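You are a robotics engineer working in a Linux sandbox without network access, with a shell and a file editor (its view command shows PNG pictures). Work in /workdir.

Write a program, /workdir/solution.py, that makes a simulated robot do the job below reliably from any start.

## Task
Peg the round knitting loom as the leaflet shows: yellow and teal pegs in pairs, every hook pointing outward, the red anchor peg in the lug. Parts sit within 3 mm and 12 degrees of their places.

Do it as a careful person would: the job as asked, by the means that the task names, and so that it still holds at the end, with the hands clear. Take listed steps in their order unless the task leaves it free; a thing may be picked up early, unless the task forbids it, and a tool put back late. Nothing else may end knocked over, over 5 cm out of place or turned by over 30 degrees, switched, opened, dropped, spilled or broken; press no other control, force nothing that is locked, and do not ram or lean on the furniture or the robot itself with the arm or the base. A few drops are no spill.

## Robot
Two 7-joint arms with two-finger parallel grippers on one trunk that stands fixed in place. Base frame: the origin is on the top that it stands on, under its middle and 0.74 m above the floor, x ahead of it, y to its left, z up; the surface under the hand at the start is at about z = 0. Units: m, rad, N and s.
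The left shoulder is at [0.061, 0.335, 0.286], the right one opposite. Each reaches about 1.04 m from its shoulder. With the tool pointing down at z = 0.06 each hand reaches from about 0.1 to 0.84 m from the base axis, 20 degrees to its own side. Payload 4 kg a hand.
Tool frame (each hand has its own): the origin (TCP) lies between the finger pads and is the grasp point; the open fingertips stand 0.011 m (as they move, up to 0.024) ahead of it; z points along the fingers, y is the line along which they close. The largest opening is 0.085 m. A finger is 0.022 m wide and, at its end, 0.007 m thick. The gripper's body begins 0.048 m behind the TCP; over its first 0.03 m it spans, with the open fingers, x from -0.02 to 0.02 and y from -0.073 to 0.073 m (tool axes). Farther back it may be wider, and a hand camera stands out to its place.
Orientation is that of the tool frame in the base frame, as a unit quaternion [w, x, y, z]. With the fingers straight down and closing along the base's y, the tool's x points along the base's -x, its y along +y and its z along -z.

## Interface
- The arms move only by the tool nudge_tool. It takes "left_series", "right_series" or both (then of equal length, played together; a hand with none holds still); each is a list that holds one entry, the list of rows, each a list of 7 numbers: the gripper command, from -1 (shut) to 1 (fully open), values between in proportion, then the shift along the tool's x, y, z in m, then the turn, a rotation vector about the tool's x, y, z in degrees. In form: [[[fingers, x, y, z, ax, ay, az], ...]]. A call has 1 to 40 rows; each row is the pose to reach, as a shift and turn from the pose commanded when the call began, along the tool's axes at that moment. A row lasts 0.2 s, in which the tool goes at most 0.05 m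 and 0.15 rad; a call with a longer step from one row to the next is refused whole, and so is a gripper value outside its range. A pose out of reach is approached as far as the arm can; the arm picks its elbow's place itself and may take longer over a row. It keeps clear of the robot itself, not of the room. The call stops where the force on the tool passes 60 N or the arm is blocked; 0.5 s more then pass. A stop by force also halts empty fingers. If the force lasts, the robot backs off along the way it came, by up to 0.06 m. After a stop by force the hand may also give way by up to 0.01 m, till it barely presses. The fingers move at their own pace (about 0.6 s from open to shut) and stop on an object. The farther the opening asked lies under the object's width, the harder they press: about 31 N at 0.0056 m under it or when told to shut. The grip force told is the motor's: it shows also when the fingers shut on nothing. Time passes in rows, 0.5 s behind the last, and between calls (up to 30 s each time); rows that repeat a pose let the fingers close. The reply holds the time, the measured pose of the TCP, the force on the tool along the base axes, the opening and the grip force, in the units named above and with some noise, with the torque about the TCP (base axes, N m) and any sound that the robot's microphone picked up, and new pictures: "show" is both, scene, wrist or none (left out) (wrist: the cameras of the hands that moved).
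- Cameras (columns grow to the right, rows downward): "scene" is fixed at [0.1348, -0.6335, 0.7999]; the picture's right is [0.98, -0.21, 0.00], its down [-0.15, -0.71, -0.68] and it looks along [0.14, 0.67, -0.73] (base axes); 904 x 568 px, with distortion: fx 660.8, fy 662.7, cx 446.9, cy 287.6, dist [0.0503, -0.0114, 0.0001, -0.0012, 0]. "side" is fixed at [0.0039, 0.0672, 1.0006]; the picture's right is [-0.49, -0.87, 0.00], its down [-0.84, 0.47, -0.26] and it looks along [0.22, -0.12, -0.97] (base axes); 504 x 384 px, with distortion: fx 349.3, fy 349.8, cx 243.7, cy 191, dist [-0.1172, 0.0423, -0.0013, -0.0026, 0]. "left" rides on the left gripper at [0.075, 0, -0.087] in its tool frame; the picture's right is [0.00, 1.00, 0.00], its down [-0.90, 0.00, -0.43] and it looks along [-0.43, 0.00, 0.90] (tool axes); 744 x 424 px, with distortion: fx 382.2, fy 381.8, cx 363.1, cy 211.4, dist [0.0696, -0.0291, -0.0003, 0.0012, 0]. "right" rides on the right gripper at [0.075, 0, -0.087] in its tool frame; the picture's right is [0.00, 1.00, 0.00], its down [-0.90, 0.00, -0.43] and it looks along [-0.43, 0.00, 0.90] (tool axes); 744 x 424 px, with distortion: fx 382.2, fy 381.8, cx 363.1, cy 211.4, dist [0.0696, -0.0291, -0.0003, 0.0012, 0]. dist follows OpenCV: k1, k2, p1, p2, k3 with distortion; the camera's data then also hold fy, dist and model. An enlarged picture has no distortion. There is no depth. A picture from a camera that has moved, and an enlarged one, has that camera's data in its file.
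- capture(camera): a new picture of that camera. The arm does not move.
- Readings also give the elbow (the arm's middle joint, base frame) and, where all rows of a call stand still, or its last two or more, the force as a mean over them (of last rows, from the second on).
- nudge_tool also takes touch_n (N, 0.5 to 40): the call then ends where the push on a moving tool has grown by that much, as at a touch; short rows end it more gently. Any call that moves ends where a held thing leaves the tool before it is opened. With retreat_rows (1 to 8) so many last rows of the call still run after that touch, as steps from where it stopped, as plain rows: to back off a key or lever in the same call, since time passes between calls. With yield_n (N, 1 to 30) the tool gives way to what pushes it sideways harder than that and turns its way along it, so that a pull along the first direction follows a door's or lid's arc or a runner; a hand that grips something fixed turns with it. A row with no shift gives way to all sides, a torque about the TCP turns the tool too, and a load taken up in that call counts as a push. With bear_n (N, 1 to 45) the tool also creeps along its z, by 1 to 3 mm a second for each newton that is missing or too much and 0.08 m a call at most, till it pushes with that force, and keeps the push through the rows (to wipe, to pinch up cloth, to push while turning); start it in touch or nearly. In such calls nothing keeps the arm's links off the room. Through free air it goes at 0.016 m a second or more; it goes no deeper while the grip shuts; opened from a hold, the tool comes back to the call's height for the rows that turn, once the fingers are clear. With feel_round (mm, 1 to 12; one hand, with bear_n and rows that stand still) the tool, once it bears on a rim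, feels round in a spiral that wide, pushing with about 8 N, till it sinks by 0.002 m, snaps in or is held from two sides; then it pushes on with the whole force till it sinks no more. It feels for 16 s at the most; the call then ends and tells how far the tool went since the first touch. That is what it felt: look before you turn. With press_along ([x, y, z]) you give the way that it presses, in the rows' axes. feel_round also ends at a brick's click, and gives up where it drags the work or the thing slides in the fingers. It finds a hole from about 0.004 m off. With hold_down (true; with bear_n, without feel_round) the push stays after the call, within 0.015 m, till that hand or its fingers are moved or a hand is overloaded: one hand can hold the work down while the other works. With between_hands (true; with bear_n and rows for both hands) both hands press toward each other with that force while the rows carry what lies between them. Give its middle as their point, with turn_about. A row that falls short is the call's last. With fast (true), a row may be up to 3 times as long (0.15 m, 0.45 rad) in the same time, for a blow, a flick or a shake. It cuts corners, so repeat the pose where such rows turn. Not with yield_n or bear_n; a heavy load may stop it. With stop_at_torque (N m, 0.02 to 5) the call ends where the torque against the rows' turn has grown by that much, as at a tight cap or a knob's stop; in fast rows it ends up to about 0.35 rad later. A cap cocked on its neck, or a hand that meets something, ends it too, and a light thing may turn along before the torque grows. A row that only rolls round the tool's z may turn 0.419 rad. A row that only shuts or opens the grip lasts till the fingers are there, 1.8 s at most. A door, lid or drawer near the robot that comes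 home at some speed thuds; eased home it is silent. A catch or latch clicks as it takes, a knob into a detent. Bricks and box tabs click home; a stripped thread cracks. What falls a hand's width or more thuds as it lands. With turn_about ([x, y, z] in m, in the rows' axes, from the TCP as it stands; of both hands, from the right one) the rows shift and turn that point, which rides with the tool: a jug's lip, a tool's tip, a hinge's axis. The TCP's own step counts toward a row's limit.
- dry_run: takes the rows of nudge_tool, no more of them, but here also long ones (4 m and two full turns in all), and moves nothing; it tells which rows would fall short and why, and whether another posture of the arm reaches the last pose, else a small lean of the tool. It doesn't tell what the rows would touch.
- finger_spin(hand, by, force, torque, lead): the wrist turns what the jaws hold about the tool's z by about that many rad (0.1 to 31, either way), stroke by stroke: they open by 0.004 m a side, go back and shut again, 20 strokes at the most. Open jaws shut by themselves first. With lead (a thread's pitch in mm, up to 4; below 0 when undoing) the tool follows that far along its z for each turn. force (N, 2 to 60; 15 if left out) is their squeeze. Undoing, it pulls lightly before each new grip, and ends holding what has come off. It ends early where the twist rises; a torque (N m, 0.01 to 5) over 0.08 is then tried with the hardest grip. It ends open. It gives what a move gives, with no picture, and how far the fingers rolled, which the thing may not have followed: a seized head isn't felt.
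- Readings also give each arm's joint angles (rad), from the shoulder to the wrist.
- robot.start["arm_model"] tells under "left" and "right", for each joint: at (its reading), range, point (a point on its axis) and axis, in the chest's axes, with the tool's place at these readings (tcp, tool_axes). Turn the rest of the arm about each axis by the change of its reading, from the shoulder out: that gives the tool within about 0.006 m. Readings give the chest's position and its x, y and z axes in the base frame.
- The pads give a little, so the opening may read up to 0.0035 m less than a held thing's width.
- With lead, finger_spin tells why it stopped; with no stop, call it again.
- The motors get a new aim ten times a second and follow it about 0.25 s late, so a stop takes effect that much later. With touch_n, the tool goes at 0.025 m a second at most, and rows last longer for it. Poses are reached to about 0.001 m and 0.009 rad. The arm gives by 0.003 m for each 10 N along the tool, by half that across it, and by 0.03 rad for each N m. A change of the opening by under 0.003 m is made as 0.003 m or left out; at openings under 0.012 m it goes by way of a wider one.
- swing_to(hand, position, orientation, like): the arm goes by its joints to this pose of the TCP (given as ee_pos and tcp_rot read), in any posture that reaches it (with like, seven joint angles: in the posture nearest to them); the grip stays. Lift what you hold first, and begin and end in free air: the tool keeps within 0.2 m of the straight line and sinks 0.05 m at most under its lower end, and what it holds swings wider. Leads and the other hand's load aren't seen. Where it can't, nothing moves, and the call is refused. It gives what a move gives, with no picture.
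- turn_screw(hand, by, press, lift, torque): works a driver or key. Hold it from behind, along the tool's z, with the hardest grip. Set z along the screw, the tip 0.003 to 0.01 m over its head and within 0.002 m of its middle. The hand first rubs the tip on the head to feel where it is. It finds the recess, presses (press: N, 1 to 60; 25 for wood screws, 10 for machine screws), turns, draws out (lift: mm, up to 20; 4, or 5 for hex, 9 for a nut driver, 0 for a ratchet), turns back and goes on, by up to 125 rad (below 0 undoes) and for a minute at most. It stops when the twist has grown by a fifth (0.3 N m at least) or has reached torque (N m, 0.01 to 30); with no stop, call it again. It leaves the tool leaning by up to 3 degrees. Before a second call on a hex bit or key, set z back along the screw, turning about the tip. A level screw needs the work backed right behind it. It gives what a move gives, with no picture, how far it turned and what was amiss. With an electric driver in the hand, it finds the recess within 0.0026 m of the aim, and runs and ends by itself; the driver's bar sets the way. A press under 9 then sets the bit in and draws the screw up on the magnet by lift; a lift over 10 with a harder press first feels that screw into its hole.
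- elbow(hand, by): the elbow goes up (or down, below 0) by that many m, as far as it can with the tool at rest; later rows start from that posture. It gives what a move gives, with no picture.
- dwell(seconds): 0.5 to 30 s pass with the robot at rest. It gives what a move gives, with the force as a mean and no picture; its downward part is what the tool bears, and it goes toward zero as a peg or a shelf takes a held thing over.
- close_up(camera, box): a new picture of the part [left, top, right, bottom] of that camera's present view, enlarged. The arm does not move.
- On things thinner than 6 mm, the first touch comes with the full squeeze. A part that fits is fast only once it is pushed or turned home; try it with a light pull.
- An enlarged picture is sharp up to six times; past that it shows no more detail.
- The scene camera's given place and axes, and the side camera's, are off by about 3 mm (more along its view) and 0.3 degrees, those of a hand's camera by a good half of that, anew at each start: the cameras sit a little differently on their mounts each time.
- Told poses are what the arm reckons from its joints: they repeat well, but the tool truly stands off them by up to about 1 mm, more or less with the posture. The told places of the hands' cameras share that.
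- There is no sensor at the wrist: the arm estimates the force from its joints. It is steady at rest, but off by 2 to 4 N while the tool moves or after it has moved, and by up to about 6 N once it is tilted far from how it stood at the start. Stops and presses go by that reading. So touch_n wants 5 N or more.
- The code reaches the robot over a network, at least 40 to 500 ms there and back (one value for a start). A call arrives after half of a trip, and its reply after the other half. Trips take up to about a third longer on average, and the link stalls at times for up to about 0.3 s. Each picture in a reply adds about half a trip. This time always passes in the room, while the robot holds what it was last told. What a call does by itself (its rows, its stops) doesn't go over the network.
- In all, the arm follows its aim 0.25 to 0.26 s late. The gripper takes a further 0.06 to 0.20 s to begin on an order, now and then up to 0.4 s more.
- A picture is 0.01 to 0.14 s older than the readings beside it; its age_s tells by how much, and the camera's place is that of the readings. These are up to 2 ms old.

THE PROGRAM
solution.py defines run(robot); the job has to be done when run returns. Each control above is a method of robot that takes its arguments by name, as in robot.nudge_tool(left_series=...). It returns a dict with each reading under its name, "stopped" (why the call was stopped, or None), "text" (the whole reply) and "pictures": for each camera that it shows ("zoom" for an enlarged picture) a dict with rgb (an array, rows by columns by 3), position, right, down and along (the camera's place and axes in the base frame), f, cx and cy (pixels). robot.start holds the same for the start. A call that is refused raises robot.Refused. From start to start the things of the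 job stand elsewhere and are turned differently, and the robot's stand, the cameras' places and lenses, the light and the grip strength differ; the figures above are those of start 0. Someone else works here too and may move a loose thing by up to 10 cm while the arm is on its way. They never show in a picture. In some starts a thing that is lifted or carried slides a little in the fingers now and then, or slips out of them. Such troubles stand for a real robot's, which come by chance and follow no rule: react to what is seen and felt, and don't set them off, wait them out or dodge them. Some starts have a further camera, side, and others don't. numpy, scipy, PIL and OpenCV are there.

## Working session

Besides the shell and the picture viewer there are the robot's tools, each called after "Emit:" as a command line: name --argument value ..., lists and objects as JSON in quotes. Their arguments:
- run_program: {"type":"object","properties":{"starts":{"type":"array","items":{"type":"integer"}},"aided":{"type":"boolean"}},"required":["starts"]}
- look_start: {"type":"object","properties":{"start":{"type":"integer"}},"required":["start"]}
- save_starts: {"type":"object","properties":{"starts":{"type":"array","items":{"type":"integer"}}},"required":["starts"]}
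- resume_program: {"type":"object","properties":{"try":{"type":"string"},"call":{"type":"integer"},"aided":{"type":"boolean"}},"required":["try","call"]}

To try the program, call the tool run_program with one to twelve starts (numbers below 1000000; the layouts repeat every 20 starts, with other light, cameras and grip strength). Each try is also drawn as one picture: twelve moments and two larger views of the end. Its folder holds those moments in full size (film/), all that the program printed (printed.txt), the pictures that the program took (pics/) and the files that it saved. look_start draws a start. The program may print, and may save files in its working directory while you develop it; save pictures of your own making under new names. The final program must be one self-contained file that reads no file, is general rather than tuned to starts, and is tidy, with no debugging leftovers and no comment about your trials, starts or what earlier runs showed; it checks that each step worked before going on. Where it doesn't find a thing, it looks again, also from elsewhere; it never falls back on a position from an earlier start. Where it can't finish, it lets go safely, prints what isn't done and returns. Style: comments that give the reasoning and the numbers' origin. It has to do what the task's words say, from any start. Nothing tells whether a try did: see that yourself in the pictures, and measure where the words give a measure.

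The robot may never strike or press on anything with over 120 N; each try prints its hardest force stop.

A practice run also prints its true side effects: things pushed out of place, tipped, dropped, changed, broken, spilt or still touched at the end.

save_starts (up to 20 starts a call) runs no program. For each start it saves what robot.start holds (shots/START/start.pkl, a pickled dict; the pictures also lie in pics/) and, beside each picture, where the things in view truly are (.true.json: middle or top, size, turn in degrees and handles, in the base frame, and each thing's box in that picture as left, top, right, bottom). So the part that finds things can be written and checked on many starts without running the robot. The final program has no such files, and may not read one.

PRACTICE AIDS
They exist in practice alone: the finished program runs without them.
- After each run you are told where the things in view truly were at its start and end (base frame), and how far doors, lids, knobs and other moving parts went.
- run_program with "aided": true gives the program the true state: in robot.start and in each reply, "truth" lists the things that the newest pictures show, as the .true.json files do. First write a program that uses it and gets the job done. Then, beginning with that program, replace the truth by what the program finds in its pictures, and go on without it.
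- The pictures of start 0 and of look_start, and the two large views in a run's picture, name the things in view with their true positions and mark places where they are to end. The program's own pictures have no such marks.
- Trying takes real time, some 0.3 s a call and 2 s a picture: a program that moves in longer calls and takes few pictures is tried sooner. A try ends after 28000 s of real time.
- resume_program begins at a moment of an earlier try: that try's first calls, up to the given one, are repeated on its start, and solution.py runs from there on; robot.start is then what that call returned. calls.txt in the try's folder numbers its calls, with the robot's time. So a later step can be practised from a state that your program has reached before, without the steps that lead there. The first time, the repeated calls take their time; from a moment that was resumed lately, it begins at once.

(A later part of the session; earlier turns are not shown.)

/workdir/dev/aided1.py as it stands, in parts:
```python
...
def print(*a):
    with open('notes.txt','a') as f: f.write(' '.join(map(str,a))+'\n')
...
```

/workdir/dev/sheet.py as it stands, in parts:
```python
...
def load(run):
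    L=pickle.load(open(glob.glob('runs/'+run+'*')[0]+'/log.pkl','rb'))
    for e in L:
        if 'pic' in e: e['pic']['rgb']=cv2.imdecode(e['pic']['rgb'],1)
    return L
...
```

```bash
cd /workdir; cat dev/aided1.py; cat dev/sheet.py
```

```text
import numpy as np, cv2, pickle, time
from scipy.spatial.transform import Rotation
from scipy.optimize import linear_sum_assignment
MM=1e-3
UP=np.array([0,0,1.])
def rot(v): return Rotation.from_rotvec(v).as_matrix()
def rz(d): return rot([0,0,np.radians(d)])
def ry(d): return rot([0,np.radians(d),0])
def log_rot(R): return Rotation.from_matrix(R).as_rotvec()
def pose(R,p):
    T=np.eye(4); T[:3,:3]=R; T[:3,3]=p; return T
def moved(T,d): return pose(T[:3,:3],T[:3,3]+d)
inv=np.linalg.inv
def down(az,lean): return rz(az)@ry(lean)@np.diag([1.,-1,-1])
MOUNT=pose(np.array([[0,-0.9026,-0.4305],[1,0,0],[0,-0.4305,0.9026]]),[0.075,0,-0.087])
def project(pic,P):
    P=np.atleast_2d(P)-pic['position']
    x=P@pic['right']/(P@pic['along']); y=P@pic['down']/(P@pic['along'])
    if 'dist' in pic:
        k1,k2,p1,p2,k3=pic['dist']; r=x*x+y*y; g=1+k1*r+k2*r*r+k3*r**3
        x,y=x*g+2*p1*x*y+p2*(r+2*x*x), y*g+p1*(r+2*y*y)+2*p2*x*y
    return np.c_[pic['cx']+pic['f']*x,pic['cy']+pic.get('fy',pic['f'])*y]
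class Hand:
    def __init__(s,robot,name):
        s.robot,s.name=robot,name; st=robot.start; s.last=st; s.aim=s.pose; s.opening=0.085
        m=st['arm_model'][name]; C=np.array(st['chest axes']).T; c=np.array(st['chest position'])
        s.q0=np.array(m['at']); s.range=np.array(m['range']); s.points=np.array(m['point'])@C.T+c
        s.axes=np.array(m['axis'])@C.T; s.axes/=np.linalg.norm(s.axes,axis=1)[:,None]
        s.tool0=pose(Rotation.from_matrix(C@np.array(m['tool_axes']).T).as_matrix(),C@m['tcp']+c)
    def read(s,k): return np.array(s.last[s.name+'_'+k])
    @property
    def pose(s): return pose(Rotation.from_quat(s.read('tcp_rot'),scalar_first=True).as_matrix(),s.read('ee_pos'))
    def fk(s,q):
        Rs=rot(s.axes*(q-s.q0)[:,None]); R=np.eye(3); t=np.zeros(3); P=[];A=[]
        for Ri,p,a in zip(Rs,s.points,s.axes):
            P.append(R@p+t); A.append(R@a); t=t+R@(p-Ri@p); R=R@Ri
        return pose(R,t)@s.tool0,np.array(P),np.array(A)
    def ik(s,T,q=None):
        fresh=q is None
        if fresh:
            w=T[:3,3]-0.31*T[:3,2]-s.points[0]
            q=np.array([np.arctan2(w[1],w[0])*s.axes[0,2],0.4,0,1.9,0,0.85,0])
            F=s.fk(q)[0]; x=F[:3,:3].T@T[:3,0]; q[6]=np.arctan2(x[1],x[0])*np.sign(s.fk(q)[2][6]@F[:3,2])
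        for it in range(30):
            F,P,A=s.fk(q)
            e=np.r_[T[:3,3]-F[:3,3],0.3*log_rot(T[:3,:3]@F[:3,:3].T)]
            if np.linalg.norm(e)<1e-3:
                if fresh: q=(q+np.pi)%(2*np.pi)-np.pi
                return q
            J=np.vstack([np.cross(A,F[:3,3]-P).T,0.3*A.T]); J[:,2]=0
            d=J.T@np.linalg.solve(J@J.T+1e-4*np.eye(6),e); q=q+d*min(1,0.5/np.abs(d).max())
        return None
    def margin(s,path):
        q=None; m=9
        for T in path:
            q=s.ik(T,q)
            if q is None: return -1
            m=min(m,(np.minimum(q-s.range[:,0],s.range[:,1]-q)*[1,1,1,2,1,1,1]).min())
        return m
    def after(s,reply,T):
        s.last=reply; off=inv(T)@s.pose
        short=np.linalg.norm(off[:3,3])>0.02 or np.linalg.norm(log_rot(off[:3,:3]))>0.03
        s.aim=s.pose if reply['stopped'] or short else T
        if reply['stopped'] or short: print('!!',s.name,reply['stopped'],np.round(off[:3,3]*1e3,1),reply['text'].split('clock')[0],reply['text'][-200:])
        return not(reply['stopped'] or short)
    def swing(s,T):
        q=s.ik(T)
        return s.after(s.robot.swing_to(hand=s.name,position=T[:3,3].tolist(),orientation=Rotation.from_matrix(T[:3,:3]).as_quat(scalar_first=True).tolist(),like=q.tolist()),T)
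    def move(s,*path,opening=None,step=0.03,hold=1,**kw):
        if opening is not None: s.opening=opening
        g=float(np.clip(s.opening/0.0425-1,-1,1)); poses=[]; A=s.aim
        for B in path:
            d=B[:3,3]-A[:3,3]; w=log_rot(B[:3,:3]@A[:3,:3].T)
            n=int(max(1,np.ceil(np.linalg.norm(d)/step),np.ceil(np.linalg.norm(w)/0.14)))
            poses+=[pose(rot(w*k/n)@A[:3,:3],A[:3,3]+d*k/n) for k in range(1,n+1)]; A=B
        poses+=[A]*hold
        for i in range(0,len(poses),20):
            part=poses[i:i+20]; rel=[inv(s.aim)@T for T in part]
            rows=[[g,*T[:3,3].tolist(),*np.degrees(log_rot(T[:3,:3])).tolist()] for T in rel]
            if not s.after(s.robot.nudge_tool(**{s.name+'_series':[rows]},**kw),part[-1]): return False
        return True
    def look(s,point=None,zoom=1,tag=''):
        if point is None: r=s.robot.capture(camera=s.name); pic=r['pictures'][s.name]
        else:
            C=s.pose@MOUNT; p0=s.robot.start['pictures'][s.name]
            u,v=project(dict(p0,position=C[:3,3],right=C[:3,0],down=C[:3,1],along=C[:3,2]),point)[0]
            H,W=p0['rgb'].shape[:2]; w,h=W/zoom/2,H/zoom/2; u=np.clip(u,w,W-w); v=np.clip(v,h,H-h)
            r=s.robot.close_up(camera=s.name,box=[float(x) for x in (u-w,v-h,u+w,v+h)]); pic=r['pictures']['zoom']
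        if r.get('truth'): TRUTH[:]=r['truth']
        LOG.append(dict(tag=tag,hand=s.name,pic=dict(pic,rgb=cv2.imencode('.png',pic['rgb'])[1]),pose=s.pose,truth=r.get('truth'),width=s.read('grip_width'),clock=s.read('clock') if 0 else s.last['clock']))
        return pic
LOG=[];TRUTH=[]
def print(*a):
    with open('notes.txt','a') as f: f.write(' '.join(map(str,a))+'\n')
def carry_path(A,B,z):
    w=log_rot(B[:3,:3]@A[:3,:3].T); a=np.r_[A[:2,3],z]; b=np.r_[B[:2,3],z]
    return [pose(rot(w*t)@A[:3,:3],a+(b-a)*t) for t in np.linspace(0,1,5)]
def run(robot):
    try: job(robot)
    finally: pickle.dump(LOG,open('log.pkl','wb'))
def job(robot):
    H={n:Hand(robot,n) for n in ('left','right')}; side={'left':1,'right':-1}
    park={n:pose(down(0,0),[0.36,0.42*side[n],0.28]) for n in H}
    truth=robot.start['truth']
    ring=np.array([t for t in truth if t['name']=='loom ring'][0]['centre'])+[0.014,0,0]; ring[2]=0.031
    for n in H: H[n].swing(park[n])
    def view(t,az,el,d):
        R=down(az,el-25.5); return pose(R,t-R@MOUNT[:3,2]*d-R@MOUNT[:3,3])
    for n,h in H.items():
        for k,(x,y) in enumerate([(0.17,0.22),(0.37,0.22)]):
            T=pose(down(0,-10),[x+0.1,y*side[n],0.31]); h.move(T); h.look(tag='survey')
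        for az in (-60,60):
            T=view(ring,az*side[n],15,0.24); h.swing(T); h.look(ring,1.3,tag='ring')
        h.swing(park[n])
    cols={(0,-175):'T',(0,-220):'Y',(0,-265):'Y',(-70,-175):'T',(-70,-220):'Y',(-70,-265):'T',(0,175):'T',(0,220):'T',(0,265):'Y',(-70,175):'Y',(-70,220):'T',(-70,265):'Y'}
    cur=None
    def use(n):
        nonlocal cur
        if cur and cur!=n: H[cur].swing(park[cur])
        cur=n
    def place(h,G,P,tag,length):
        h.swing(moved(G,UP*0.09)); h.move(moved(G,UP*0.035),opening=0.032)
        h.look(G[:3,3]-UP*0.02,2.2,tag='pick '+tag)
        h.move(G,step=0.012); h.move(G,opening=0)
        w=h.read('grip_width')
        path=carry_path(G,P,0.15)
        def rel(t):
            near=min([t for t in TRUTH if 'peg' in t['name']],key=lambda t:np.linalg.norm(np.array(t['centre'])-h.pose[:3,3]+UP*length/2))
            az=np.degrees(np.arctan2(h.aim[1,0],h.aim[0,0]))
            d=rz(-az)@(np.array(near['centre'])-h.pose[:3,3]+UP*length/2)*1e3+[2.4 if length>0.05 else 0,0,0]
            return '%s %s yaw %d tilt %d w %.1f'%(t,np.round(d,1),(near['yaw']-az+180)%180-90,near['tilt'],h.read('grip_width')*1e3)
        ok=h.move(moved(G,UP*0.02),step=0.007,hold=1)
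        h.look(G[:3,3]-UP*0.01,2.2,tag='lift '+tag); r1=rel('lift')
        ok=ok and h.move(*path,hold=0) and h.move(moved(P,UP*0.021))
        h.look(P[:3,3]-UP*(length-0.025),2.2,tag='held '+tag)
        print(tag,h.name[0],ok,r1,'|',rel('held'))
        if not ok: h.move(moved(h.aim,UP*0.03),opening=0.085); h.look(tag='lost'); print([t for t in TRUTH if t['tilt']>5]); return
        h.move(moved(P,UP*0.008),step=0.002,hold=2); e=(h.pose-h.aim)[:3,3]
        if e[2]<0.0045:
            h.move(moved(P,-UP*0.003),step=0.003,hold=2); e2=(h.pose-P)[:3,3]
        else:
            print('    blocked',np.round(e*1e3,1)); h.move(moved(P,UP*0.014)); h.look(P[:3,3]-UP*(length-0.025),2.2,tag='blocked '+tag)
        h.move(moved(h.aim,UP*0.003),opening=0.02 if length>0.05 else 0.027,hold=2); h.move(moved(P,UP*0.035),step=0.012)
        h.look(P[:3,3]-UP*0.025,2.2,tag='done '+tag); h.move(moved(P,UP*0.09),hold=0)
    for col in 'YT':
        pegs=[np.r_[ring[:2]+np.array(k)*MM,0.071] for k,c in cols.items() if c==col]
        socks=[195+30*k for k in range(12) if 'YT'[k//2%2]==col]
        t0=time.process_time(); best={}
        for i,p in enumerate(pegs):
            n='left' if p[1]>ring[1] else 'right'
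            for j,a in enumerate(socks):
                for lean in (25,):
                    G=pose(down(0,lean),p); P=pose(down(a-180,lean),ring+rz(a)@[0.065,0,0.044])
                    m=H[n].margin([G]+carry_path(G,P,0.15)+[P])
                    best[i,j]=(m,n,G,P)
        M=np.array([[best[i,j][0] for j in range(6)] for i in range(6)])
        I,J=linear_sum_assignment(np.exp(-M*8)); pass
        for i,j in sorted(zip(I,J),key=lambda ij:best[ij][1]!=cur):
            m,n,G,P=best[i,j]; use(n); place(H[n],G,P,col+str(socks[j]%360),0.058)
    a=[t for t in truth if t['name']=='anchor peg']
    if a:
        a=a[0]; p=np.r_[a['centre'][:2],0.051]; n='left' if p[1]>0 else 'right'; use(n); h=H[n]
        for az in (-40,40):
            h.swing(view(p-UP*0.02,az,35,0.26)); h.look(p-UP*0.02,3,tag='anchor')
        b=[t for t in TRUTH if t['name']=='anchor peg']; print('anchor',a['centre'],a['yaw'],[(t['centre'],t['yaw']) for t in b])
        if b: a=b[0]; p=np.r_[a['centre'][:2],0.051]
        az=(a['yaw']+180)%180-90
        G=pose(down(az,0),p); P=pose(down(0,0),ring+[-0.0935,0,0.028]); place(h,G,P,'R',0.042)
        h.swing(park[n])
import pickle,cv2,numpy as np,sys,re,glob
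def load(run):
    L=pickle.load(open(glob.glob('runs/'+run+'*')[0]+'/log.pkl','rb'))
    for e in L:
        if 'pic' in e: e['pic']['rgb']=cv2.imdecode(e['pic']['rgb'],1)
    return L
def sheet(ims,cols=3,w=620,name='pics/a.jpg'):
    ims=[cv2.resize(i,(w,int(w*424/744)),interpolation=cv2.INTER_AREA) for i in ims]
    while len(ims)%cols: ims.append(ims[0]*0)
    cv2.imwrite(name,np.vstack([np.hstack(ims[i:i+cols]) for i in range(0,len(ims),cols)]),[1,92])
if __name__=='__main__':
    ims=[]
    for run in sys.argv[1].split(','):
        for i,e in enumerate(load(run)):
            if 'pic' in e and re.search(sys.argv[2],e['tag']+' #%d#'%i):
                im=e['pic']['rgb'][:,:,::-1].copy(); cv2.putText(im,f"{run} {i} {e['hand'][0]} {e['tag']}",(5,20),0,0.7,(0,0,255),2); ims.append(im)
    c=int(sys.argv[3]) if len(sys.argv)>3 else 3
    sheet(ims[:24],c,min(744,1800//c))
```

```bash
cd /workdir; cat dev/base.py dev/fit.py dev/fitring.py dev/sil.py dev/fitpeg.py
```

```text
import numpy as np, cv2, pickle, time
from scipy.spatial.transform import Rotation as Rot

def quat_R(q):
    return Rot.from_quat([q[1],q[2],q[3],q[0]]).as_matrix()
def R_quat(R):
    x,y,z,w=Rot.from_matrix(R).as_quat(); return [float(w),float(x),float(y),float(z)]
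DOWN=np.diag([-1.,1.,-1.])
def Rz(a): return Rot.from_euler('z',a,degrees=True).as_matrix()
def Ry(a): return Rot.from_euler('y',a,degrees=True).as_matrix()
def Rx(a): return Rot.from_euler('x',a,degrees=True).as_matrix()

class Arm:
    def __init__(s,robot,name):
        s.r=robot; s.n=name; s.last=robot.start
        s.p=np.array(robot.start[name+'_ee_pos']); s.R=quat_R(robot.start[name+'_tcp_rot']); s.g=1.0
    def meas(s):
        return np.array(s.last[s.n+'_ee_pos']), quat_R(s.last[s.n+'_tcp_rot'])
    def rows(s,p,R,g,step=0.04,rstep=0.13):
        d=s.R.T@(np.array(p)-s.p); rv=Rot.from_matrix(s.R.T@R).as_rotvec()
        n=int(max(1,np.ceil(np.linalg.norm(d)/step),np.ceil(np.linalg.norm(rv)/rstep)))
        return [[g,*(d*k/n).tolist(),*np.degrees(rv*k/n).tolist()] for k in range(1,n+1)]
    def go(s,p,R=None,g=None,step=0.04,hold=0,**kw):
        R=s.R if R is None else R; g=s.g if g is None else g
        rows=s.rows(p,R,g,step); rows+= [rows[-1]]*hold
        s.last=s.r.nudge_tool(**{s.n+'_series':[rows]},**kw)
        s.g=g
        if s.last['stopped']:
            s.p,s.R=s.meas()
        else: s.p,s.R=np.array(p,float),R
        mp,mR=s.meas()
        print(s.n,'go',np.round(p,4),'err mm',np.round((mp-p)*1e3,1),'deg',np.round(np.degrees(Rot.from_matrix(mR@R.T).as_rotvec()),2),'F',s.last[s.n+'_contact_force'],'w',s.last[s.n+'_grip_width'],s.last[s.n+'_grasp_force'],'q',s.last[s.n+'_joint angles'],'stop',s.last['stopped'],'t',s.last['clock'])
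        return s.last
LOG={}
def keep(name,rep):
    LOG[name]=rep
    pickle.dump(LOG,open('log.pkl','wb'))

class Kin:
    def __init__(s,start,name):
        m=start['arm_model'][name]
        s.q0=np.array(m['at']); s.rng=np.array(m['range'])
        C=np.array(start['chest axes']).T; c=np.array(start['chest position'])
        s.pt=np.array(m['point'])@C.T+c; s.ax=np.array(m['axis'])@C.T; s.ax/=np.linalg.norm(s.ax,axis=1)[:,None]
        s.tcp=C@np.array(m['tcp'])+c; s.Rt=C@np.array(m['tool_axes']).T
    def fk(s,q):
        Rs=Rot.from_rotvec(s.ax*(np.array(q)-s.q0)[:,None]).as_matrix()
        R=np.eye(3); t=np.zeros(3); P=[];A=[]
        for i in range(7):
            P.append(R@s.pt[i]+t); A.append(R@s.ax[i])
            t=t+R@(s.pt[i]-Rs[i]@s.pt[i]); R=R@Rs[i]
        return R@s.tcp+t,R@s.Rt,np.array(P),np.array(A)
    def ik(s,p,R,q3=0.0,seed=None):
        sh=s.pt[1]; w=np.array(p)-0.3095*R[:,2]
        az=np.arctan2(w[1]-sh[1],w[0]-sh[0]); best=None
        for q7 in (0,2,-2):
            q=np.array([-az,0.2,q3,1.8,0,1.1,q7]) if seed is None else np.array(seed)
            for it in range(60):
                pp,RR,P,A=s.fk(q)
                e=np.r_[p-pp,0.3*Rot.from_matrix(R@RR.T).as_rotvec()]
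                if np.linalg.norm(e)<1e-5: break
                J=np.vstack([np.cross(A,pp-P).T,0.3*A.T]); J[:,2]=0
                d=J.T@np.linalg.solve(J@J.T+1e-4*np.eye(6),e); d*=min(1,0.4/np.abs(d).max()); q=q+d
            if np.linalg.norm(e)<1e-4:
                q=(q+np.pi)%(2*np.pi)-np.pi
                return q
        return None
    def margin(s,q): return np.minimum(q-s.rng[:,0],s.rng[:,1]-q)

CAM=np.array([0.075,0,-0.087])
def proj(pic,P):
    P=np.atleast_2d(P)-pic['position']
    x=P@pic['right']/(P@pic['along']); y=P@pic['down']/(P@pic['along'])
    if 'dist' in pic:
        k1,k2,p1,p2,k3=pic['dist']; r=x*x+y*y; g=1+k1*r+k2*r*r+k3*r**3
        x,y=x*g+2*p1*x*y+p2*(r+2*x*x), y*g+p1*(r+2*y*y)+2*p2*x*y
    return np.c_[pic['cx']+pic['f']*x,pic['cy']+pic.get('fy',pic['f'])*y]
def swing(a,K,p,R,q3=0.0):
    q=K.ik(np.array(p),R,q3); print('want q',np.round(q,2))
    a.last=a.r.swing_to(hand=a.n,position=list(map(float,p)),orientation=R_quat(R),like=q.tolist())
    a.p,a.R=np.array(p,float),R
    mp,mR=a.meas()
    print(a.n,'swing',np.round(p,4),'err mm',np.round((mp-p)*1e3,1),'deg',np.round(np.degrees(Rot.from_matrix(mR@R.T).as_rotvec()),2),'F',a.last[a.n+'_contact_force'],'q',a.last[a.n+'_joint angles'],'stop',a.last['stopped'],'t',a.last['clock'])
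    print(a.last['text'].split('clock')[0])
def zoom(a,P,k,name):
    st=a.r.start; p0=st['pictures'][a.n]; R0=quat_R(st[a.n+'_tcp_rot']); t0=np.array(st[a.n+'_ee_pos'])
    mp,mR=a.meas(); Q=mR@R0.T
    pic=dict(p0,position=mp+Q@(p0['position']-t0),right=Q@p0['right'],down=Q@p0['down'],along=Q@p0['along'])
    u,v=proj(pic,P)[0]; w,h=744/k/2,424/k/2
    u=np.clip(u,w,744-w); v=np.clip(v,h,424-h)
    z=a.r.close_up(camera=a.n,box=[float(u-w),float(v-h),float(u+w),float(v+h)]); z['pose']=(mp,mR); keep(name,z); print(name,z['text']); return z
def grip(w): return float(np.clip(w/0.085*2-1,-1,1))
exec(open('dev/base.py').read())
from scipy.optimize import least_squares
from scipy.ndimage import map_coordinates, gaussian_filter1d
np.set_printoptions(precision=3,suppress=True,linewidth=200)
def profile(img,uv,n,L):
    s=np.arange(-L,L+0.01,0.5); t=np.c_[-n[:,1],n[:,0]]
    out=0
    for k in (-1,0,1):
        g=uv[:,None]+k*t[:,None]+s[None,:,None]*n[:,None]
        out=out+cv2.remap(img,g[...,0].astype('f4'),g[...,1].astype('f4'),cv2.INTER_LINEAR,borderMode=cv2.BORDER_REPLICATE)/3
    return s,out
def find(img,uv,n,L):
    s,P=profile(img,uv,n,L+3)
    g=np.linalg.norm(gaussian_filter1d(P,1.6,axis=1,order=1),axis=2)
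    w=g*np.exp(-0.5*(s/L)**2); w[:,:6]=0; w[:,-6:]=0
    pk=(g>=np.roll(g,1,1))&(g>=np.roll(g,-1,1)); w=w*pk
    k=np.clip(w.argmax(1),1,len(s)-2); i=np.arange(len(k))
    a,b,c=g[i,k-1],g[i,k],g[i,k+1]
    d=s[k]+0.25*(a-c)/np.minimum(a-2*b+c,-1e-6)
    return d,b*(w.max(1)>0)
def draw(pic,uv,col=(0,255,0),im=None,k=2):
    if im is None: im=cv2.resize(pic['rgb'][:,:,::-1],None,fx=k,fy=k,interpolation=cv2.INTER_CUBIC)
    for u,v in uv:
        if abs(u)<3000 and abs(v)<3000: cv2.circle(im,(int(((u+.5)*k-.5)*16),int(((v+.5)*k-.5)*16)),14,col,-1,cv2.LINE_AA,4)
    return im
exec(open('dev/fit.py').read())
L=pickle.load(open('runs/004_start0/log.pkl','rb'))
keys=[k for k in L if k.startswith(('lug','far')) or (k.startswith('ring') and k.endswith('z'))]
names=['Ro','Ri','c','Rs','a','b','cs','ds','RL','zL','wL','eL']
g0=np.array([79.25,50.7,2,65,4.75,3.05,1.6,1.6,93.5,0,14,107.])
def edges(g):
    Ro,Ri,c,Rs,a,b,cs,ds,RL,zL,wL,eL=g
    P=[];T=[];tag=[]
    for r,z,t in [(Ro-c,0,'ot'),(Ro,-c,'oc'),(Ri+c,0,'it'),(Ri,-c,'ic')]:
        for th in np.radians(np.arange(1,360,3.)):
            P.append([r*np.cos(th),r*np.sin(th),z]); T.append([-np.sin(th),np.cos(th),0]); tag.append(t)
    for k in range(13):
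        th=np.radians(15+30*k) if k<12 else np.pi
        e=np.array([np.cos(th),np.sin(th),0]); t=np.array([-e[1],e[0],0]); C=e*(Rs if k<12 else RL)+[0,0,0 if k<12 else zL]
        for (aa,bb,z,tg) in [(a,b,-ds,'si'),(a+cs,b+cs,0,'so')]:
            if k==12: tg='l'+tg
            for sg in (1,-1):
                for f in (-.6,-.2,.2,.6):
                    P.append(C+sg*bb*e+f*aa*t+[0,0,z]); T.append(sg*t); tag.append(tg)
                for f in (-.5,0,.5):
                    P.append(C+sg*aa*t+f*bb*e+[0,0,z]); T.append(-sg*e); tag.append(tg)
    return np.array(P)*1e-3,np.array(T),np.array(tag)
st=pickle.load(open('shots/0/start.pkl','rb'))
def campic(k,x):
    p=dict(L[k]['pictures']['zoom']); mp,mR=L[k]['pose']
    j=int([c for c in k if c.isdigit()][0])
    d=x[4:7]*1e-3; w=x[7:10]*1e-3
    e=x[10+6*j:16+6*j]*1e-3
    Q=Rot.from_rotvec(mR@w+e[3:]).as_matrix()
    p['position']=p['position']+mR@d+e[:3]
    for a in ('right','down','along'): p[a]=Q@p[a]
    return p
def world(x,P): return P@Rz(x[3]).T+x[:3]*1e-3
x=np.r_[312,-30,31,0,np.zeros(6+24),g0]
for it,rng in enumerate([2.5,2,1.0,0.6,0.4,0.4,0.3]):
    obs=[]
    P,T,tag=edges(x[34:])
    for k in keys:
        if it<2 and not k.startswith('ring'): continue
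        p=campic(k,x); W=world(x,P); uv=proj(p,W); t=proj(p,W+T*1e-4)-uv; t/=np.linalg.norm(t,axis=1)[:,None]; n=np.c_[t[:,1],-t[:,0]]
        v=p['position']-W; v/=np.linalg.norm(v,axis=1)[:,None]; out=np.c_[T[:,1],-T[:,0],0*T[:,0]]; ov=(out*v).sum(1)/v[:,2]
        ok=(uv[:,0]>8)&(uv[:,0]<736)&(uv[:,1]>8)&(uv[:,1]<415)
        ok&=~(np.isin(tag,['si','lsi','ic'])&(ov>0.6))&~((tag=='oc')&(ov<-0.6))&(tag!='lso')
        if it<2: ok&=np.isin(tag,['si','oc','ic'])
        sc=p['f']/0.22*1e-3
        d,b=find(p['rgb'].astype('f4'),uv,n,max(2,round(rng*sc)))
        ok&=b>1.5
        obs.append((k,ok,n[ok],uv[ok]+n[ok]*d[ok,None],sc))
    def res(x):
        W=world(x,edges(x[34:])[0])
        r=[((proj(campic(k,x),W[ok])-o)*n).sum(1)/sc/0.08 for k,ok,n,o,sc in obs]
        return np.r_[np.concatenate(r),(x[2]-31)/0.3,x[4:7]/2,x[7:10]/3,x[10:34]/np.tile([.3,.3,.3,1.5,1.5,1.5],4),(x[34:]-g0)/(3 if it>2 else .01),(x[37]-65)*1e3]
    s=least_squares(res,x,loss='soft_l1',diff_step=None,x_scale=1,max_nfev=15); x=s.x
    print(it,np.median(abs(s.fun))*0.08,x[:10],dict(zip(names,x[34:].round(2).tolist())))
print(x[10:34].reshape(4,6))
ims=[]
for k in ['ring0z','lug0','far1','far2']:
    p=campic(k,x); ims.append(draw(p,proj(p,world(x,edges(x[34:])[0])),k=1))
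cv2.imwrite('pics/a.png',np.vstack([np.hstack(ims[:2]),np.hstack(ims[2:])]))
exec(open('dev/motion.py').read()); import sys; sys.path.insert(0,'dev'); from sheet import load,sheet
from scipy.optimize import least_squares
from scipy.ndimage import gaussian_filter1d
from scipy.spatial import ConvexHull
np.set_printoptions(precision=2,suppress=True,linewidth=200)
src=open('dev/fit.py').read(); exec(src[src.index('def profile'):])
def layer(xy,z): return np.c_[xy,np.full(len(xy),z)]
def rect(a,b): return np.array([[a,b],[-a,b],[-a,-b],[a,-b]])
def circ(r,n=32): t=np.arange(n)*2*np.pi/n; return r*np.c_[np.cos(t),np.sin(t)]
def tenon(g): return np.vstack([layer(rect(g['tx']-g['ct'],g['ty']-g['ct']),0),layer(rect(g['tx'],g['ty']),g['ch']),layer(rect(g['tx'],g['ty']),15)])
def peg(g):
    h=np.array([[g['x0'],0.6],[g['x0']-.7,g['y0']],[g['x1']+.7,g['y1']-.2],[g['x1']-.7,g['y1']],[g['x2']+.5,g['y2']],[g['x2']-.9,g['y2']-.7],[g['x3'],0.8]]); h=np.vstack([h,h*[1,-1]])
    return [tenon(g),np.vstack([layer(circ(g['r']),14),layer(circ(g['r']),g['zh']+1)]),np.vstack([layer(h,g['zh']),layer(h,58-g['b']),layer(h*(1-g['b']/6.5),58)])]
def anchor(g):
    return [tenon(g),np.vstack([layer(circ(g['r']),14),layer(circ(g['r']),g['z1']+1)]),np.vstack([layer(circ(g['r']),g['z1']),layer(circ(g['R']),g['z2']),layer(circ(g['R']),g['z3']),layer(circ(g['r4']),42)])]
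def contour(pieces,T,pic,floor=-1):
    V=np.vstack(pieces)*1e-3@T[:3,:3].T+T[:3,3]; uv=project(pic,V); o=0; hulls=[]; S=[]
    for k,p in enumerate(pieces):
        h=ConvexHull(uv[o:o+len(p)]); hulls.append(h); idx=h.vertices+o; o+=len(p)
        for i,j in zip(idx,np.roll(idx,-1)):
            d=uv[j]-uv[i]; l=np.linalg.norm(d); n=max(1,int(l/4))
            for t in (np.arange(n)+.5)/n: S.append((i,j,t,d[1]/l,-d[0]/l,k))
    S=np.array(S); i,j=S[:,:2].astype(int).T; t=S[:,2:3]; p=uv[i]*(1-t)+uv[j]*t; ok=(V[i]*(1-t)+V[j]*t)[:,2]>floor
    for k,h in enumerate(hulls): ok&=(S[:,5]==k)|((p@h.equations[:,:2].T+h.equations[:,2]).max(1)>1.5)
    ok&=(p[:,0]>5)&(p[:,0]<739)&(p[:,1]>5)&(p[:,1]<418)
    return i[ok],j[ok],t[ok],S[ok,3:5],p[ok]
def fit(model,g,free,items,rngs,sig=(3,3,3,.02,.02,.1)):
    # items: list of (pic,T0,floor,rowmax)
    X=np.zeros((len(items),6)); x=np.r_[[g[k] for k in free],X.ravel()]; g0=x[:len(free)].copy(); nf=len(free)
    def TT(T0,v): return pose(rot(v[3:]*0.02)@T0[:3,:3],T0[:3,3]+v[:3]*1e-3)
    for it,r in enumerate(rngs):
        G=dict(g,**dict(zip(free,x))); P=model(G); obs=[]
        for m,(pic,T0,floor,rowmax) in enumerate(items):
            T=TT(T0,x[nf+6*m:nf+6*m+6]); i,j,t,n,p=contour(P,T,pic,floor)
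            sc=pic['f']/np.linalg.norm(T[:3,3]-pic['position'])*1e-3
            d,b=find(pic['rgb'].astype('f4'),p,n,max(2,round(r*sc))); ok=(b>2)&(p[:,1]<rowmax)
            obs.append((i[ok],j[ok],t[ok],n[ok],p[ok]+n[ok]*d[ok,None],sc))
        def res(x):
            V=np.vstack(model(dict(g,**dict(zip(free,x)))))*1e-3; R=[(x[:nf]-g0)/(1 if it>2 else 0.01)]
            for m,((pic,T0,_,_),(i,j,t,n,o,sc)) in enumerate(zip(items,obs)):
                v=x[nf+6*m:nf+6*m+6]; T=TT(T0,v)
                R+=[((project(pic,(V[i]*(1-t)+V[j]*t)@T[:3,:3].T+T[:3,3])-o)*n).sum(1)/sc/0.1,v/np.array(sig)*[1,1,1,.02,.02,.02]*5]
            return np.concatenate(R)
        s=least_squares(res,x,loss='soft_l1',max_nfev=10); x=s.x
    G=dict(g,**dict(zip(free,x.round(2).tolist()))); print(np.median(abs(s.fun))*0.1,G); print(x[nf:].reshape(-1,6).T)
    return G,[TT(items[m][1],x[nf+6*m:nf+6*m+6]) for m in range(len(items))]
exec(open('dev/sil.py').read())
g=dict(tx=2.85,ty=4.55,ct=1.1,ch=1.0,r=6.0,zh=53,b=0.7,x0=12,y0=1.5,x1=2.5,y1=6.5,x2=-3.3,y2=6.1,x3=-6.9)
L=pickle.load(open('runs/004_start0/log.pkl','rb')); M=pickle.load(open('runs/003_start0/log.pkl','rb')); N=pickle.load(open('runs/002_start0/log.pkl','rb'))
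def Z(D,k,cal=True):
    p=dict(D[k]['pictures']['zoom'])
    if cal:
        C=np.c_[p['right'],p['down'],p['along']]; p['position']=p['position']+C@MOUNT[:3,:3].T@np.array([1.67,.5,-2.2])*1e-3+[0.0005,-0.0007,0]
    return p
items=[]
for k in ('peg0','peg1','peg2','headtop','peg3'):
    for y in (-0.205,-0.25):
        if k=='headtop' and y>-0.21: continue
        items.append((Z(L,k),pose(rz(180),[0.312,y,0.013]),0.0285,999))
items.append((Z(N,'pegsz'),pose(rz(180),[0.242,-0.205,0.013]),0.0285,999))
items.append((Z(M,'abovez'),pose(rz(180),[0.312,-0.25,0.013]),0.0285,999))
items.append((Z(M,'sidez',0),pose(rz(180),[0.312,-0.205,0.013]),0.0285,999))
items.append((Z(M,'sidez',0),pose(rz(180),[0.400,-0.1,0.114]),0,165))
items.append((Z(M,'sidez2',0),pose(rz(270),[0.400,-0.1,0.114]),0,188))
items.append((Z(M,'heldz'),pose(rz(180),[0.400,-0.1,0.114]),0,185))
items.append((Z(M,'heldz6'),pose(rz(180),[0.400,-0.1,0.114]),0,999))
G,Ts=fit(peg,g,list(g),items,[2.5,1.5,1,.6,.5,.4,.3],sig=(2,2,2,.005,.005,.02))
ga=dict(tx=G['tx'],ty=G['ty'],ct=G['ct'],ch=G['ch'],r=6,z1=33,z2=35.5,z3=39.5,R=9.5,r4=7.5)
ia=[(Z(L,'anch%d'%i),pose(rz(86+90),[0.443,-0.259,0.009]),0,999) for i in range(4)]+[(Z(M,'sidez',0),pose(rz(176),[0.443,-0.259,0.009]),0,999)]
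Ga,Ta=fit(anchor,ga,['tx','ty','r','z1','z2','z3','R','r4'],ia,[2.5,1.5,1,.6,.5,.4,.3],sig=(2,2,2,.005,.005,.02))
ims=[]
for mod,GG,it,T in [(peg,G,items[i],Ts[i]) for i in (2,6,11,12,13,15)]+[(anchor,Ga,ia[i],Ta[i]) for i in (0,4)]:
    p=contour(mod(GG),T,it[0],it[2])[4]; im=draw(it[0],p,k=2); c=np.clip((p.mean(0)*2).astype(int),[220,300],[1268,546]); ims.append(im[c[1]-300:c[1]+300,c[0]-220:c[0]+220])
cv2.imwrite('pics/a.jpg',np.vstack([np.hstack(ims[:4]),np.hstack(ims[4:])]))
```

View /workdir/start0/pics/000_scene.png

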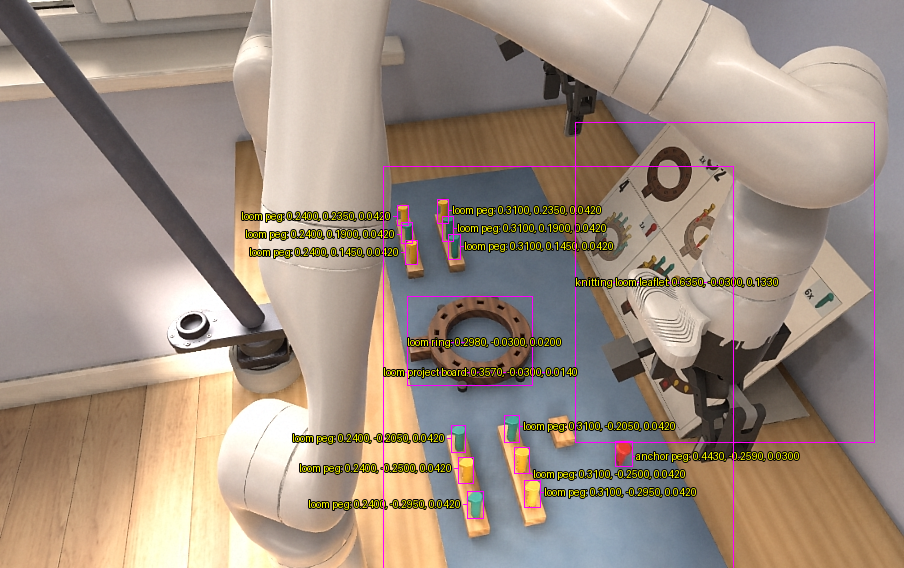

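```bash
cd /workdir; python3 dev/sheet.py 007_start2,007_start5,007_start8 'survey|ring' 4; python3 -c "
import sys; sys.path.insert(0,'dev')
from sheet import load
L=load('007_start2')
print([(i,e['tag']) for i,e in enumerate(L)])
for t in L[0]['truth']: print(t)
print({k:v for k,v in L[0]['pic'].items() if k!='rgb'})
print({k:v for k,v in L[2]['pic'].items() if k!='rgb'})
"
```

```text
[(0, 'survey'), (1, 'survey'), (2, 'ring'), (3, 'ring'), (4, 'survey'), (5, 'survey'), (6, 'ring'), (7, 'ring'), (8, 'pick Y345'), (9, 'lift Y345'), (10, 'held Y345'), (11, 'done Y345'), (12, 'pick Y315'), (13, 'lift Y315'), (14, 'held Y315'), (15, 'done Y315'), (16, 'pick Y75'), (17, 'lift Y75'), (18, 'held Y75'), (19, 'done Y75'), (20, 'pick Y225'), (21, 'lift Y225'), (22, 'held Y225'), (23, 'done Y225'), (24, 'pick Y195'), (25, 'lift Y195'), (26, 'held Y195'), (27, 'done Y195'), (28, 'pick Y105'), (29, 'lift Y105'), (30, 'held Y105'), (31, 'done Y105'), (32, 'pick T255'), (33, 'lift T255'), (34, 'held T255'), (35, 'done T255'), (36, 'pick T15'), (37, 'lift T15'), (38, 'held T15'), (39, 'done T15'), (40, 'pick T45'), (41, 'lift T45'), (42, 'held T45'), (43, 'done T45'), (44, 'pick T135'), (45, 'lift T135'), (46, 'held T135'), (47, 'done T135'), (48, 'pick T165'), (49, 'lift T165'), (50, 'held T165'), (51, 'done T165'), (52, 'pick T285'), (53, 'lift T285'), (54, 'held T285'), (55, 'done T285'), (56, 'anchor'), (57, 'anchor'), (58, 'pick R'), (59, 'lift R'), (60, 'held R'), (61, 'done R')]
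{'name': 'loom peg', 'centre': [0.24, -0.25, 0.042], 'size': [0.013, 0.019, 0.058], 'yaw': -90.0, 'tilt': 0, 'foot_top_z': [0.013, 0.071]}
{'name': 'loom peg', 'centre': [0.24, 0.145, 0.042], 'size': [0.013, 0.019, 0.058], 'yaw': -90.0, 'tilt': 0, 'foot_top_z': [0.013, 0.071]}
{'name': 'loom peg', 'centre': [0.31, 0.145, 0.042], 'size': [0.013, 0.019, 0.058], 'yaw': -90.0, 'tilt': 0, 'foot_top_z': [0.013, 0.071]}
{'name': 'loom peg', 'centre': [0.31, -0.205, 0.042], 'size': [0.013, 0.019, 0.058], 'yaw': -90.0, 'tilt': 0, 'foot_top_z': [0.013, 0.071]}
{'name': 'loom peg', 'centre': [0.31, 0.235, 0.042], 'size': [0.013, 0.019, 0.058], 'yaw': -90.0, 'tilt': 0, 'foot_top_z': [0.013, 0.071]}
{'name': 'loom peg', 'centre': [0.31, -0.25, 0.042], 'size': [0.013, 0.019, 0.058], 'yaw': -90.0, 'tilt': 0, 'foot_top_z': [0.013, 0.071]}
{'name': 'loom peg', 'centre': [0.24, 0.19, 0.042], 'size': [0.013, 0.019, 0.058], 'yaw': -90.0, 'tilt': 0, 'foot_top_z': [0.013, 0.071]}
{'name': 'loom peg', 'centre': [0.24, -0.205, 0.042], 'size': [0.013, 0.019, 0.058], 'yaw': -90.0, 'tilt': 0, 'foot_top_z': [0.013, 0.071]}
{'name': 'loom peg', 'centre': [0.31, -0.295, 0.042], 'size': [0.013, 0.019, 0.058], 'yaw': -90.0, 'tilt': 0, 'foot_top_z': [0.013, 0.071]}
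{'name': 'loom peg', 'centre': [0.24, 0.235, 0.042], 'size': [0.013, 0.019, 0.058], 'yaw': -90.0, 'tilt': 0, 'foot_top_z': [0.013, 0.071]}
{'name': 'loom peg', 'centre': [0.24, -0.295, 0.042], 'size': [0.013, 0.019, 0.058], 'yaw': -90.0, 'tilt': 0, 'foot_top_z': [0.013, 0.071]}
{'name': 'loom peg', 'centre': [0.31, 0.19, 0.042], 'size': [0.013, 0.019, 0.058], 'yaw': -90.0, 'tilt': 0, 'foot_top_z': [0.013, 0.071]}
{'name': 'anchor peg', 'centre': [0.44, -0.003, 0.03], 'size': [0.019, 0.019, 0.042], 'yaw': 174.0, 'tilt': 0, 'foot_top_z': [0.009, 0.051]}
{'name': 'loom ring', 'centre': [0.298, -0.03, 0.02], 'size': [0.159, 0.187, 0.022], 'yaw': -90.0, 'tilt': 0, 'foot_top_z': [0.009, 0.031]}
{'name': 'loom project board', 'centre': [0.357, -0.03, 0.014], 'size': [0.82, 0.32, 0.027], 'yaw': -90.0, 'tilt': 0, 'foot_top_z': [0.0, 0.027]}
{'name': 'red jumper', 'centre': [0.183, -0.699, 0.028], 'corners': [[0.09, -0.681, 0.025], [0.232, -0.814, 0.012], [0.281, -0.733, 0.001], [0.139, -0.587, 0.01]], 'top_z': 0.092, 'own_corners': [[0.192, -0.606, 0.005], [0.236, -0.811, 0.002], [0.173, -0.72, 0.001], [0.161, -0.707, 0.001]], 'lies_open': 0.15, 'neck': [0.255, -0.723, 0.002]}
{'position': array([0.3282, 0.2196, 0.4095]), 'right': array([ 0.0027, -1.    , -0.0013]), 'down': array([-0.9635, -0.0029,  0.2675]), 'along': array([-2.675e-01,  6.000e-04, -9.635e-01]), 'f': 382.2, 'cx': 363.1, 'cy': 211.4, 'fy': 381.8, 'dist': array([ 0.0696, -0.0291, -0.0003,  0.0012,  0.    ]), 'model': 'radial', 'age_s': 0.092}
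{'position': array([ 0.3434, -0.0843,  0.2635]), 'right': array([-8.645e-01, -5.027e-01, -2.000e-04]), 'down': array([-0.4852,  0.8344,  0.2615]), 'along': array([-0.1313,  0.226 , -0.9653]), 'f': 501.1, 'cx': 372.5, 'cy': 212.1, 'age_s': 0.094}
```

View /workdir/pics/a.jpg

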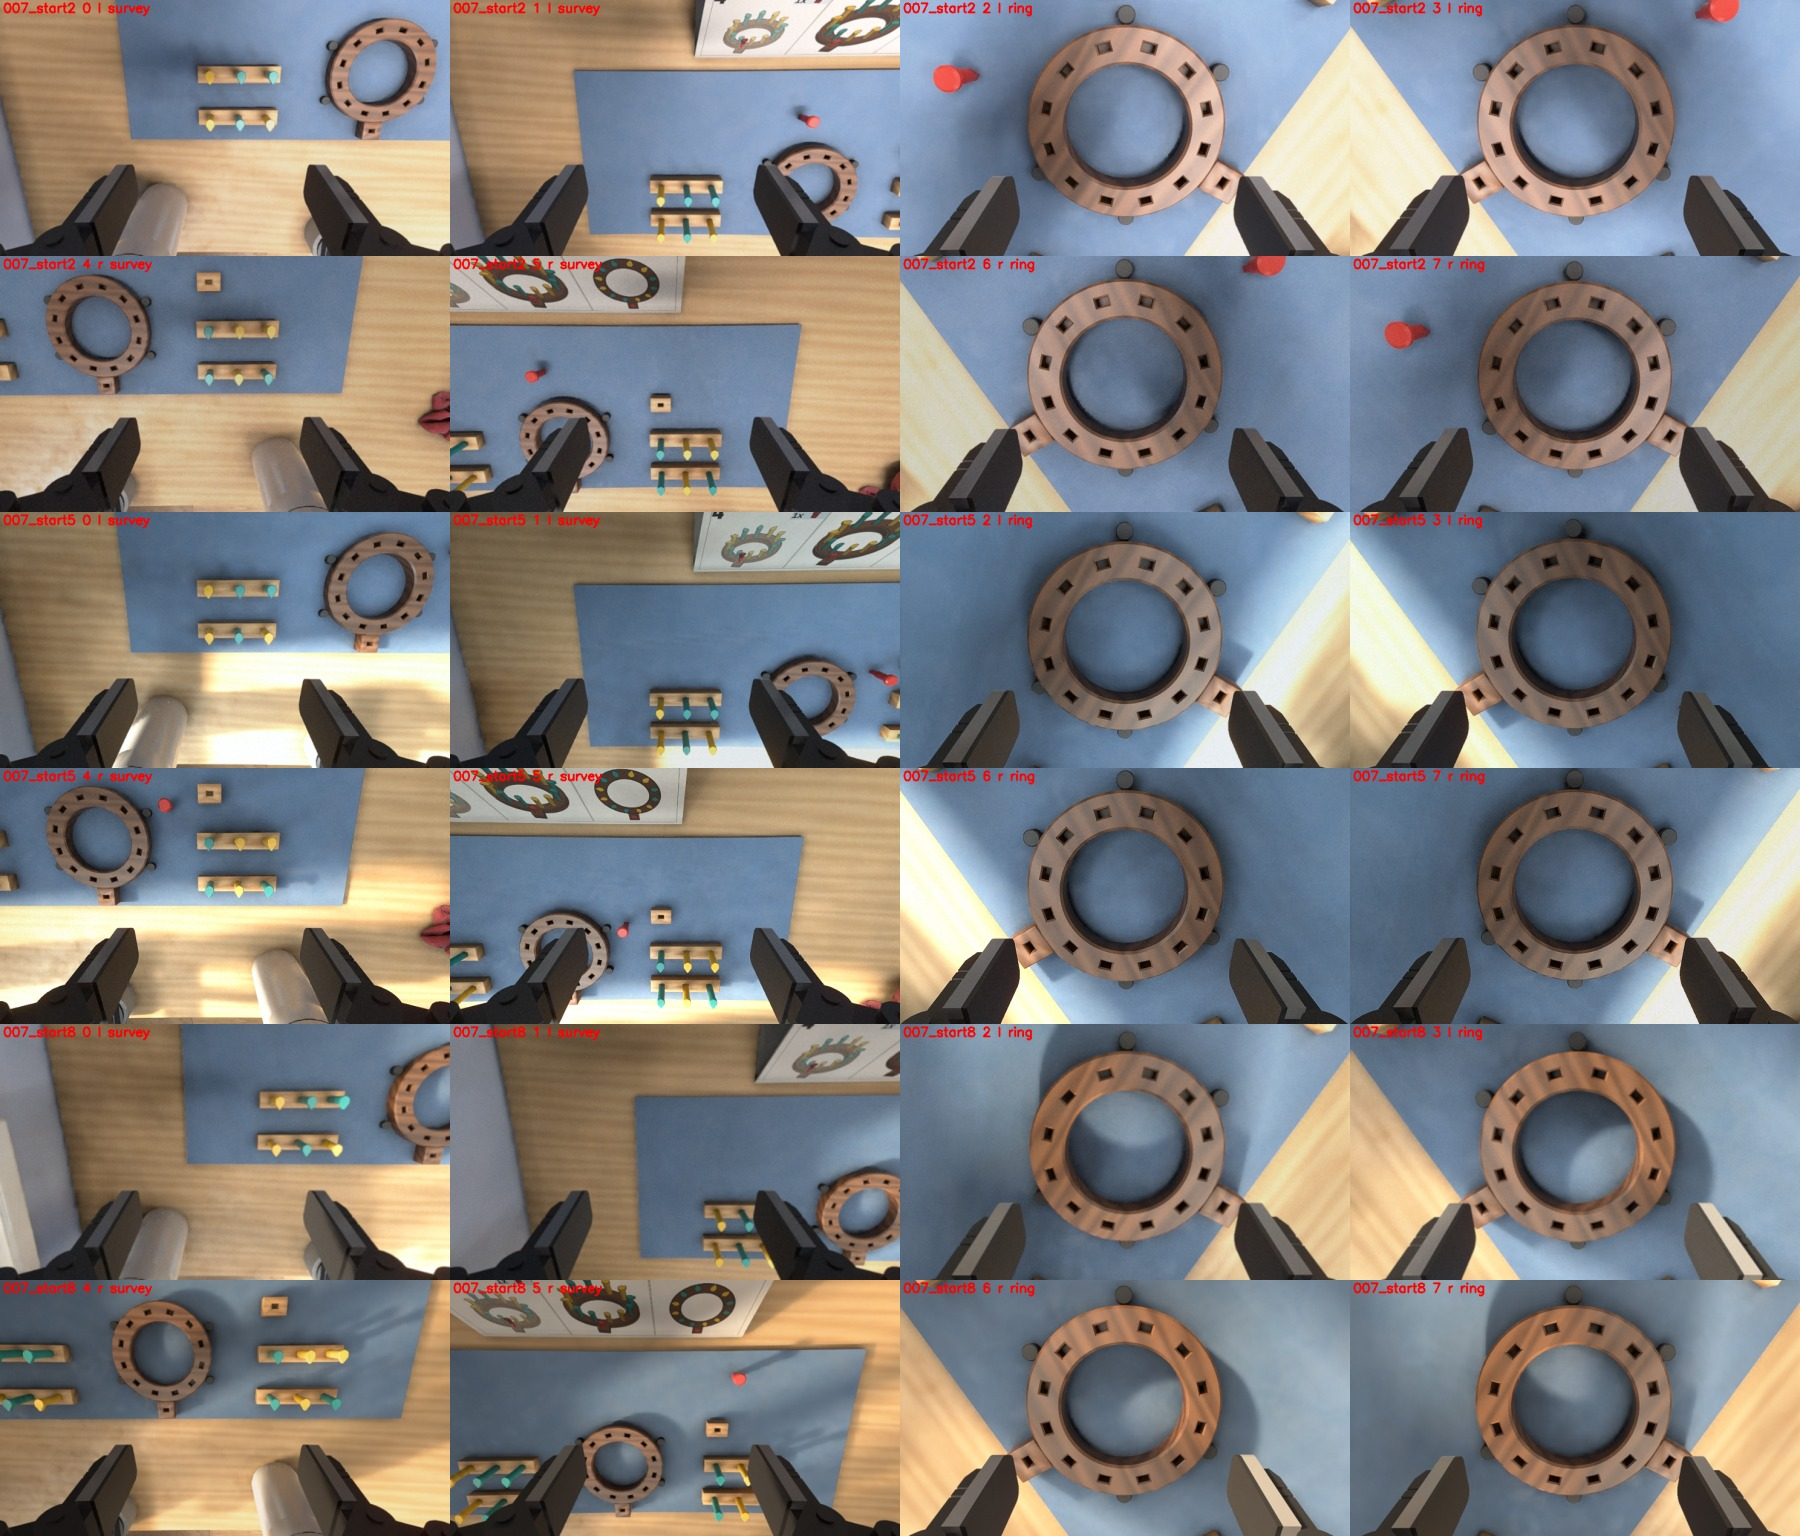

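```bash
cd /workdir; python3 dev/sheet.py 007_start5,007_start8 '(Y195|T165| R )|anchor' 4
```

```text
(no output)
```

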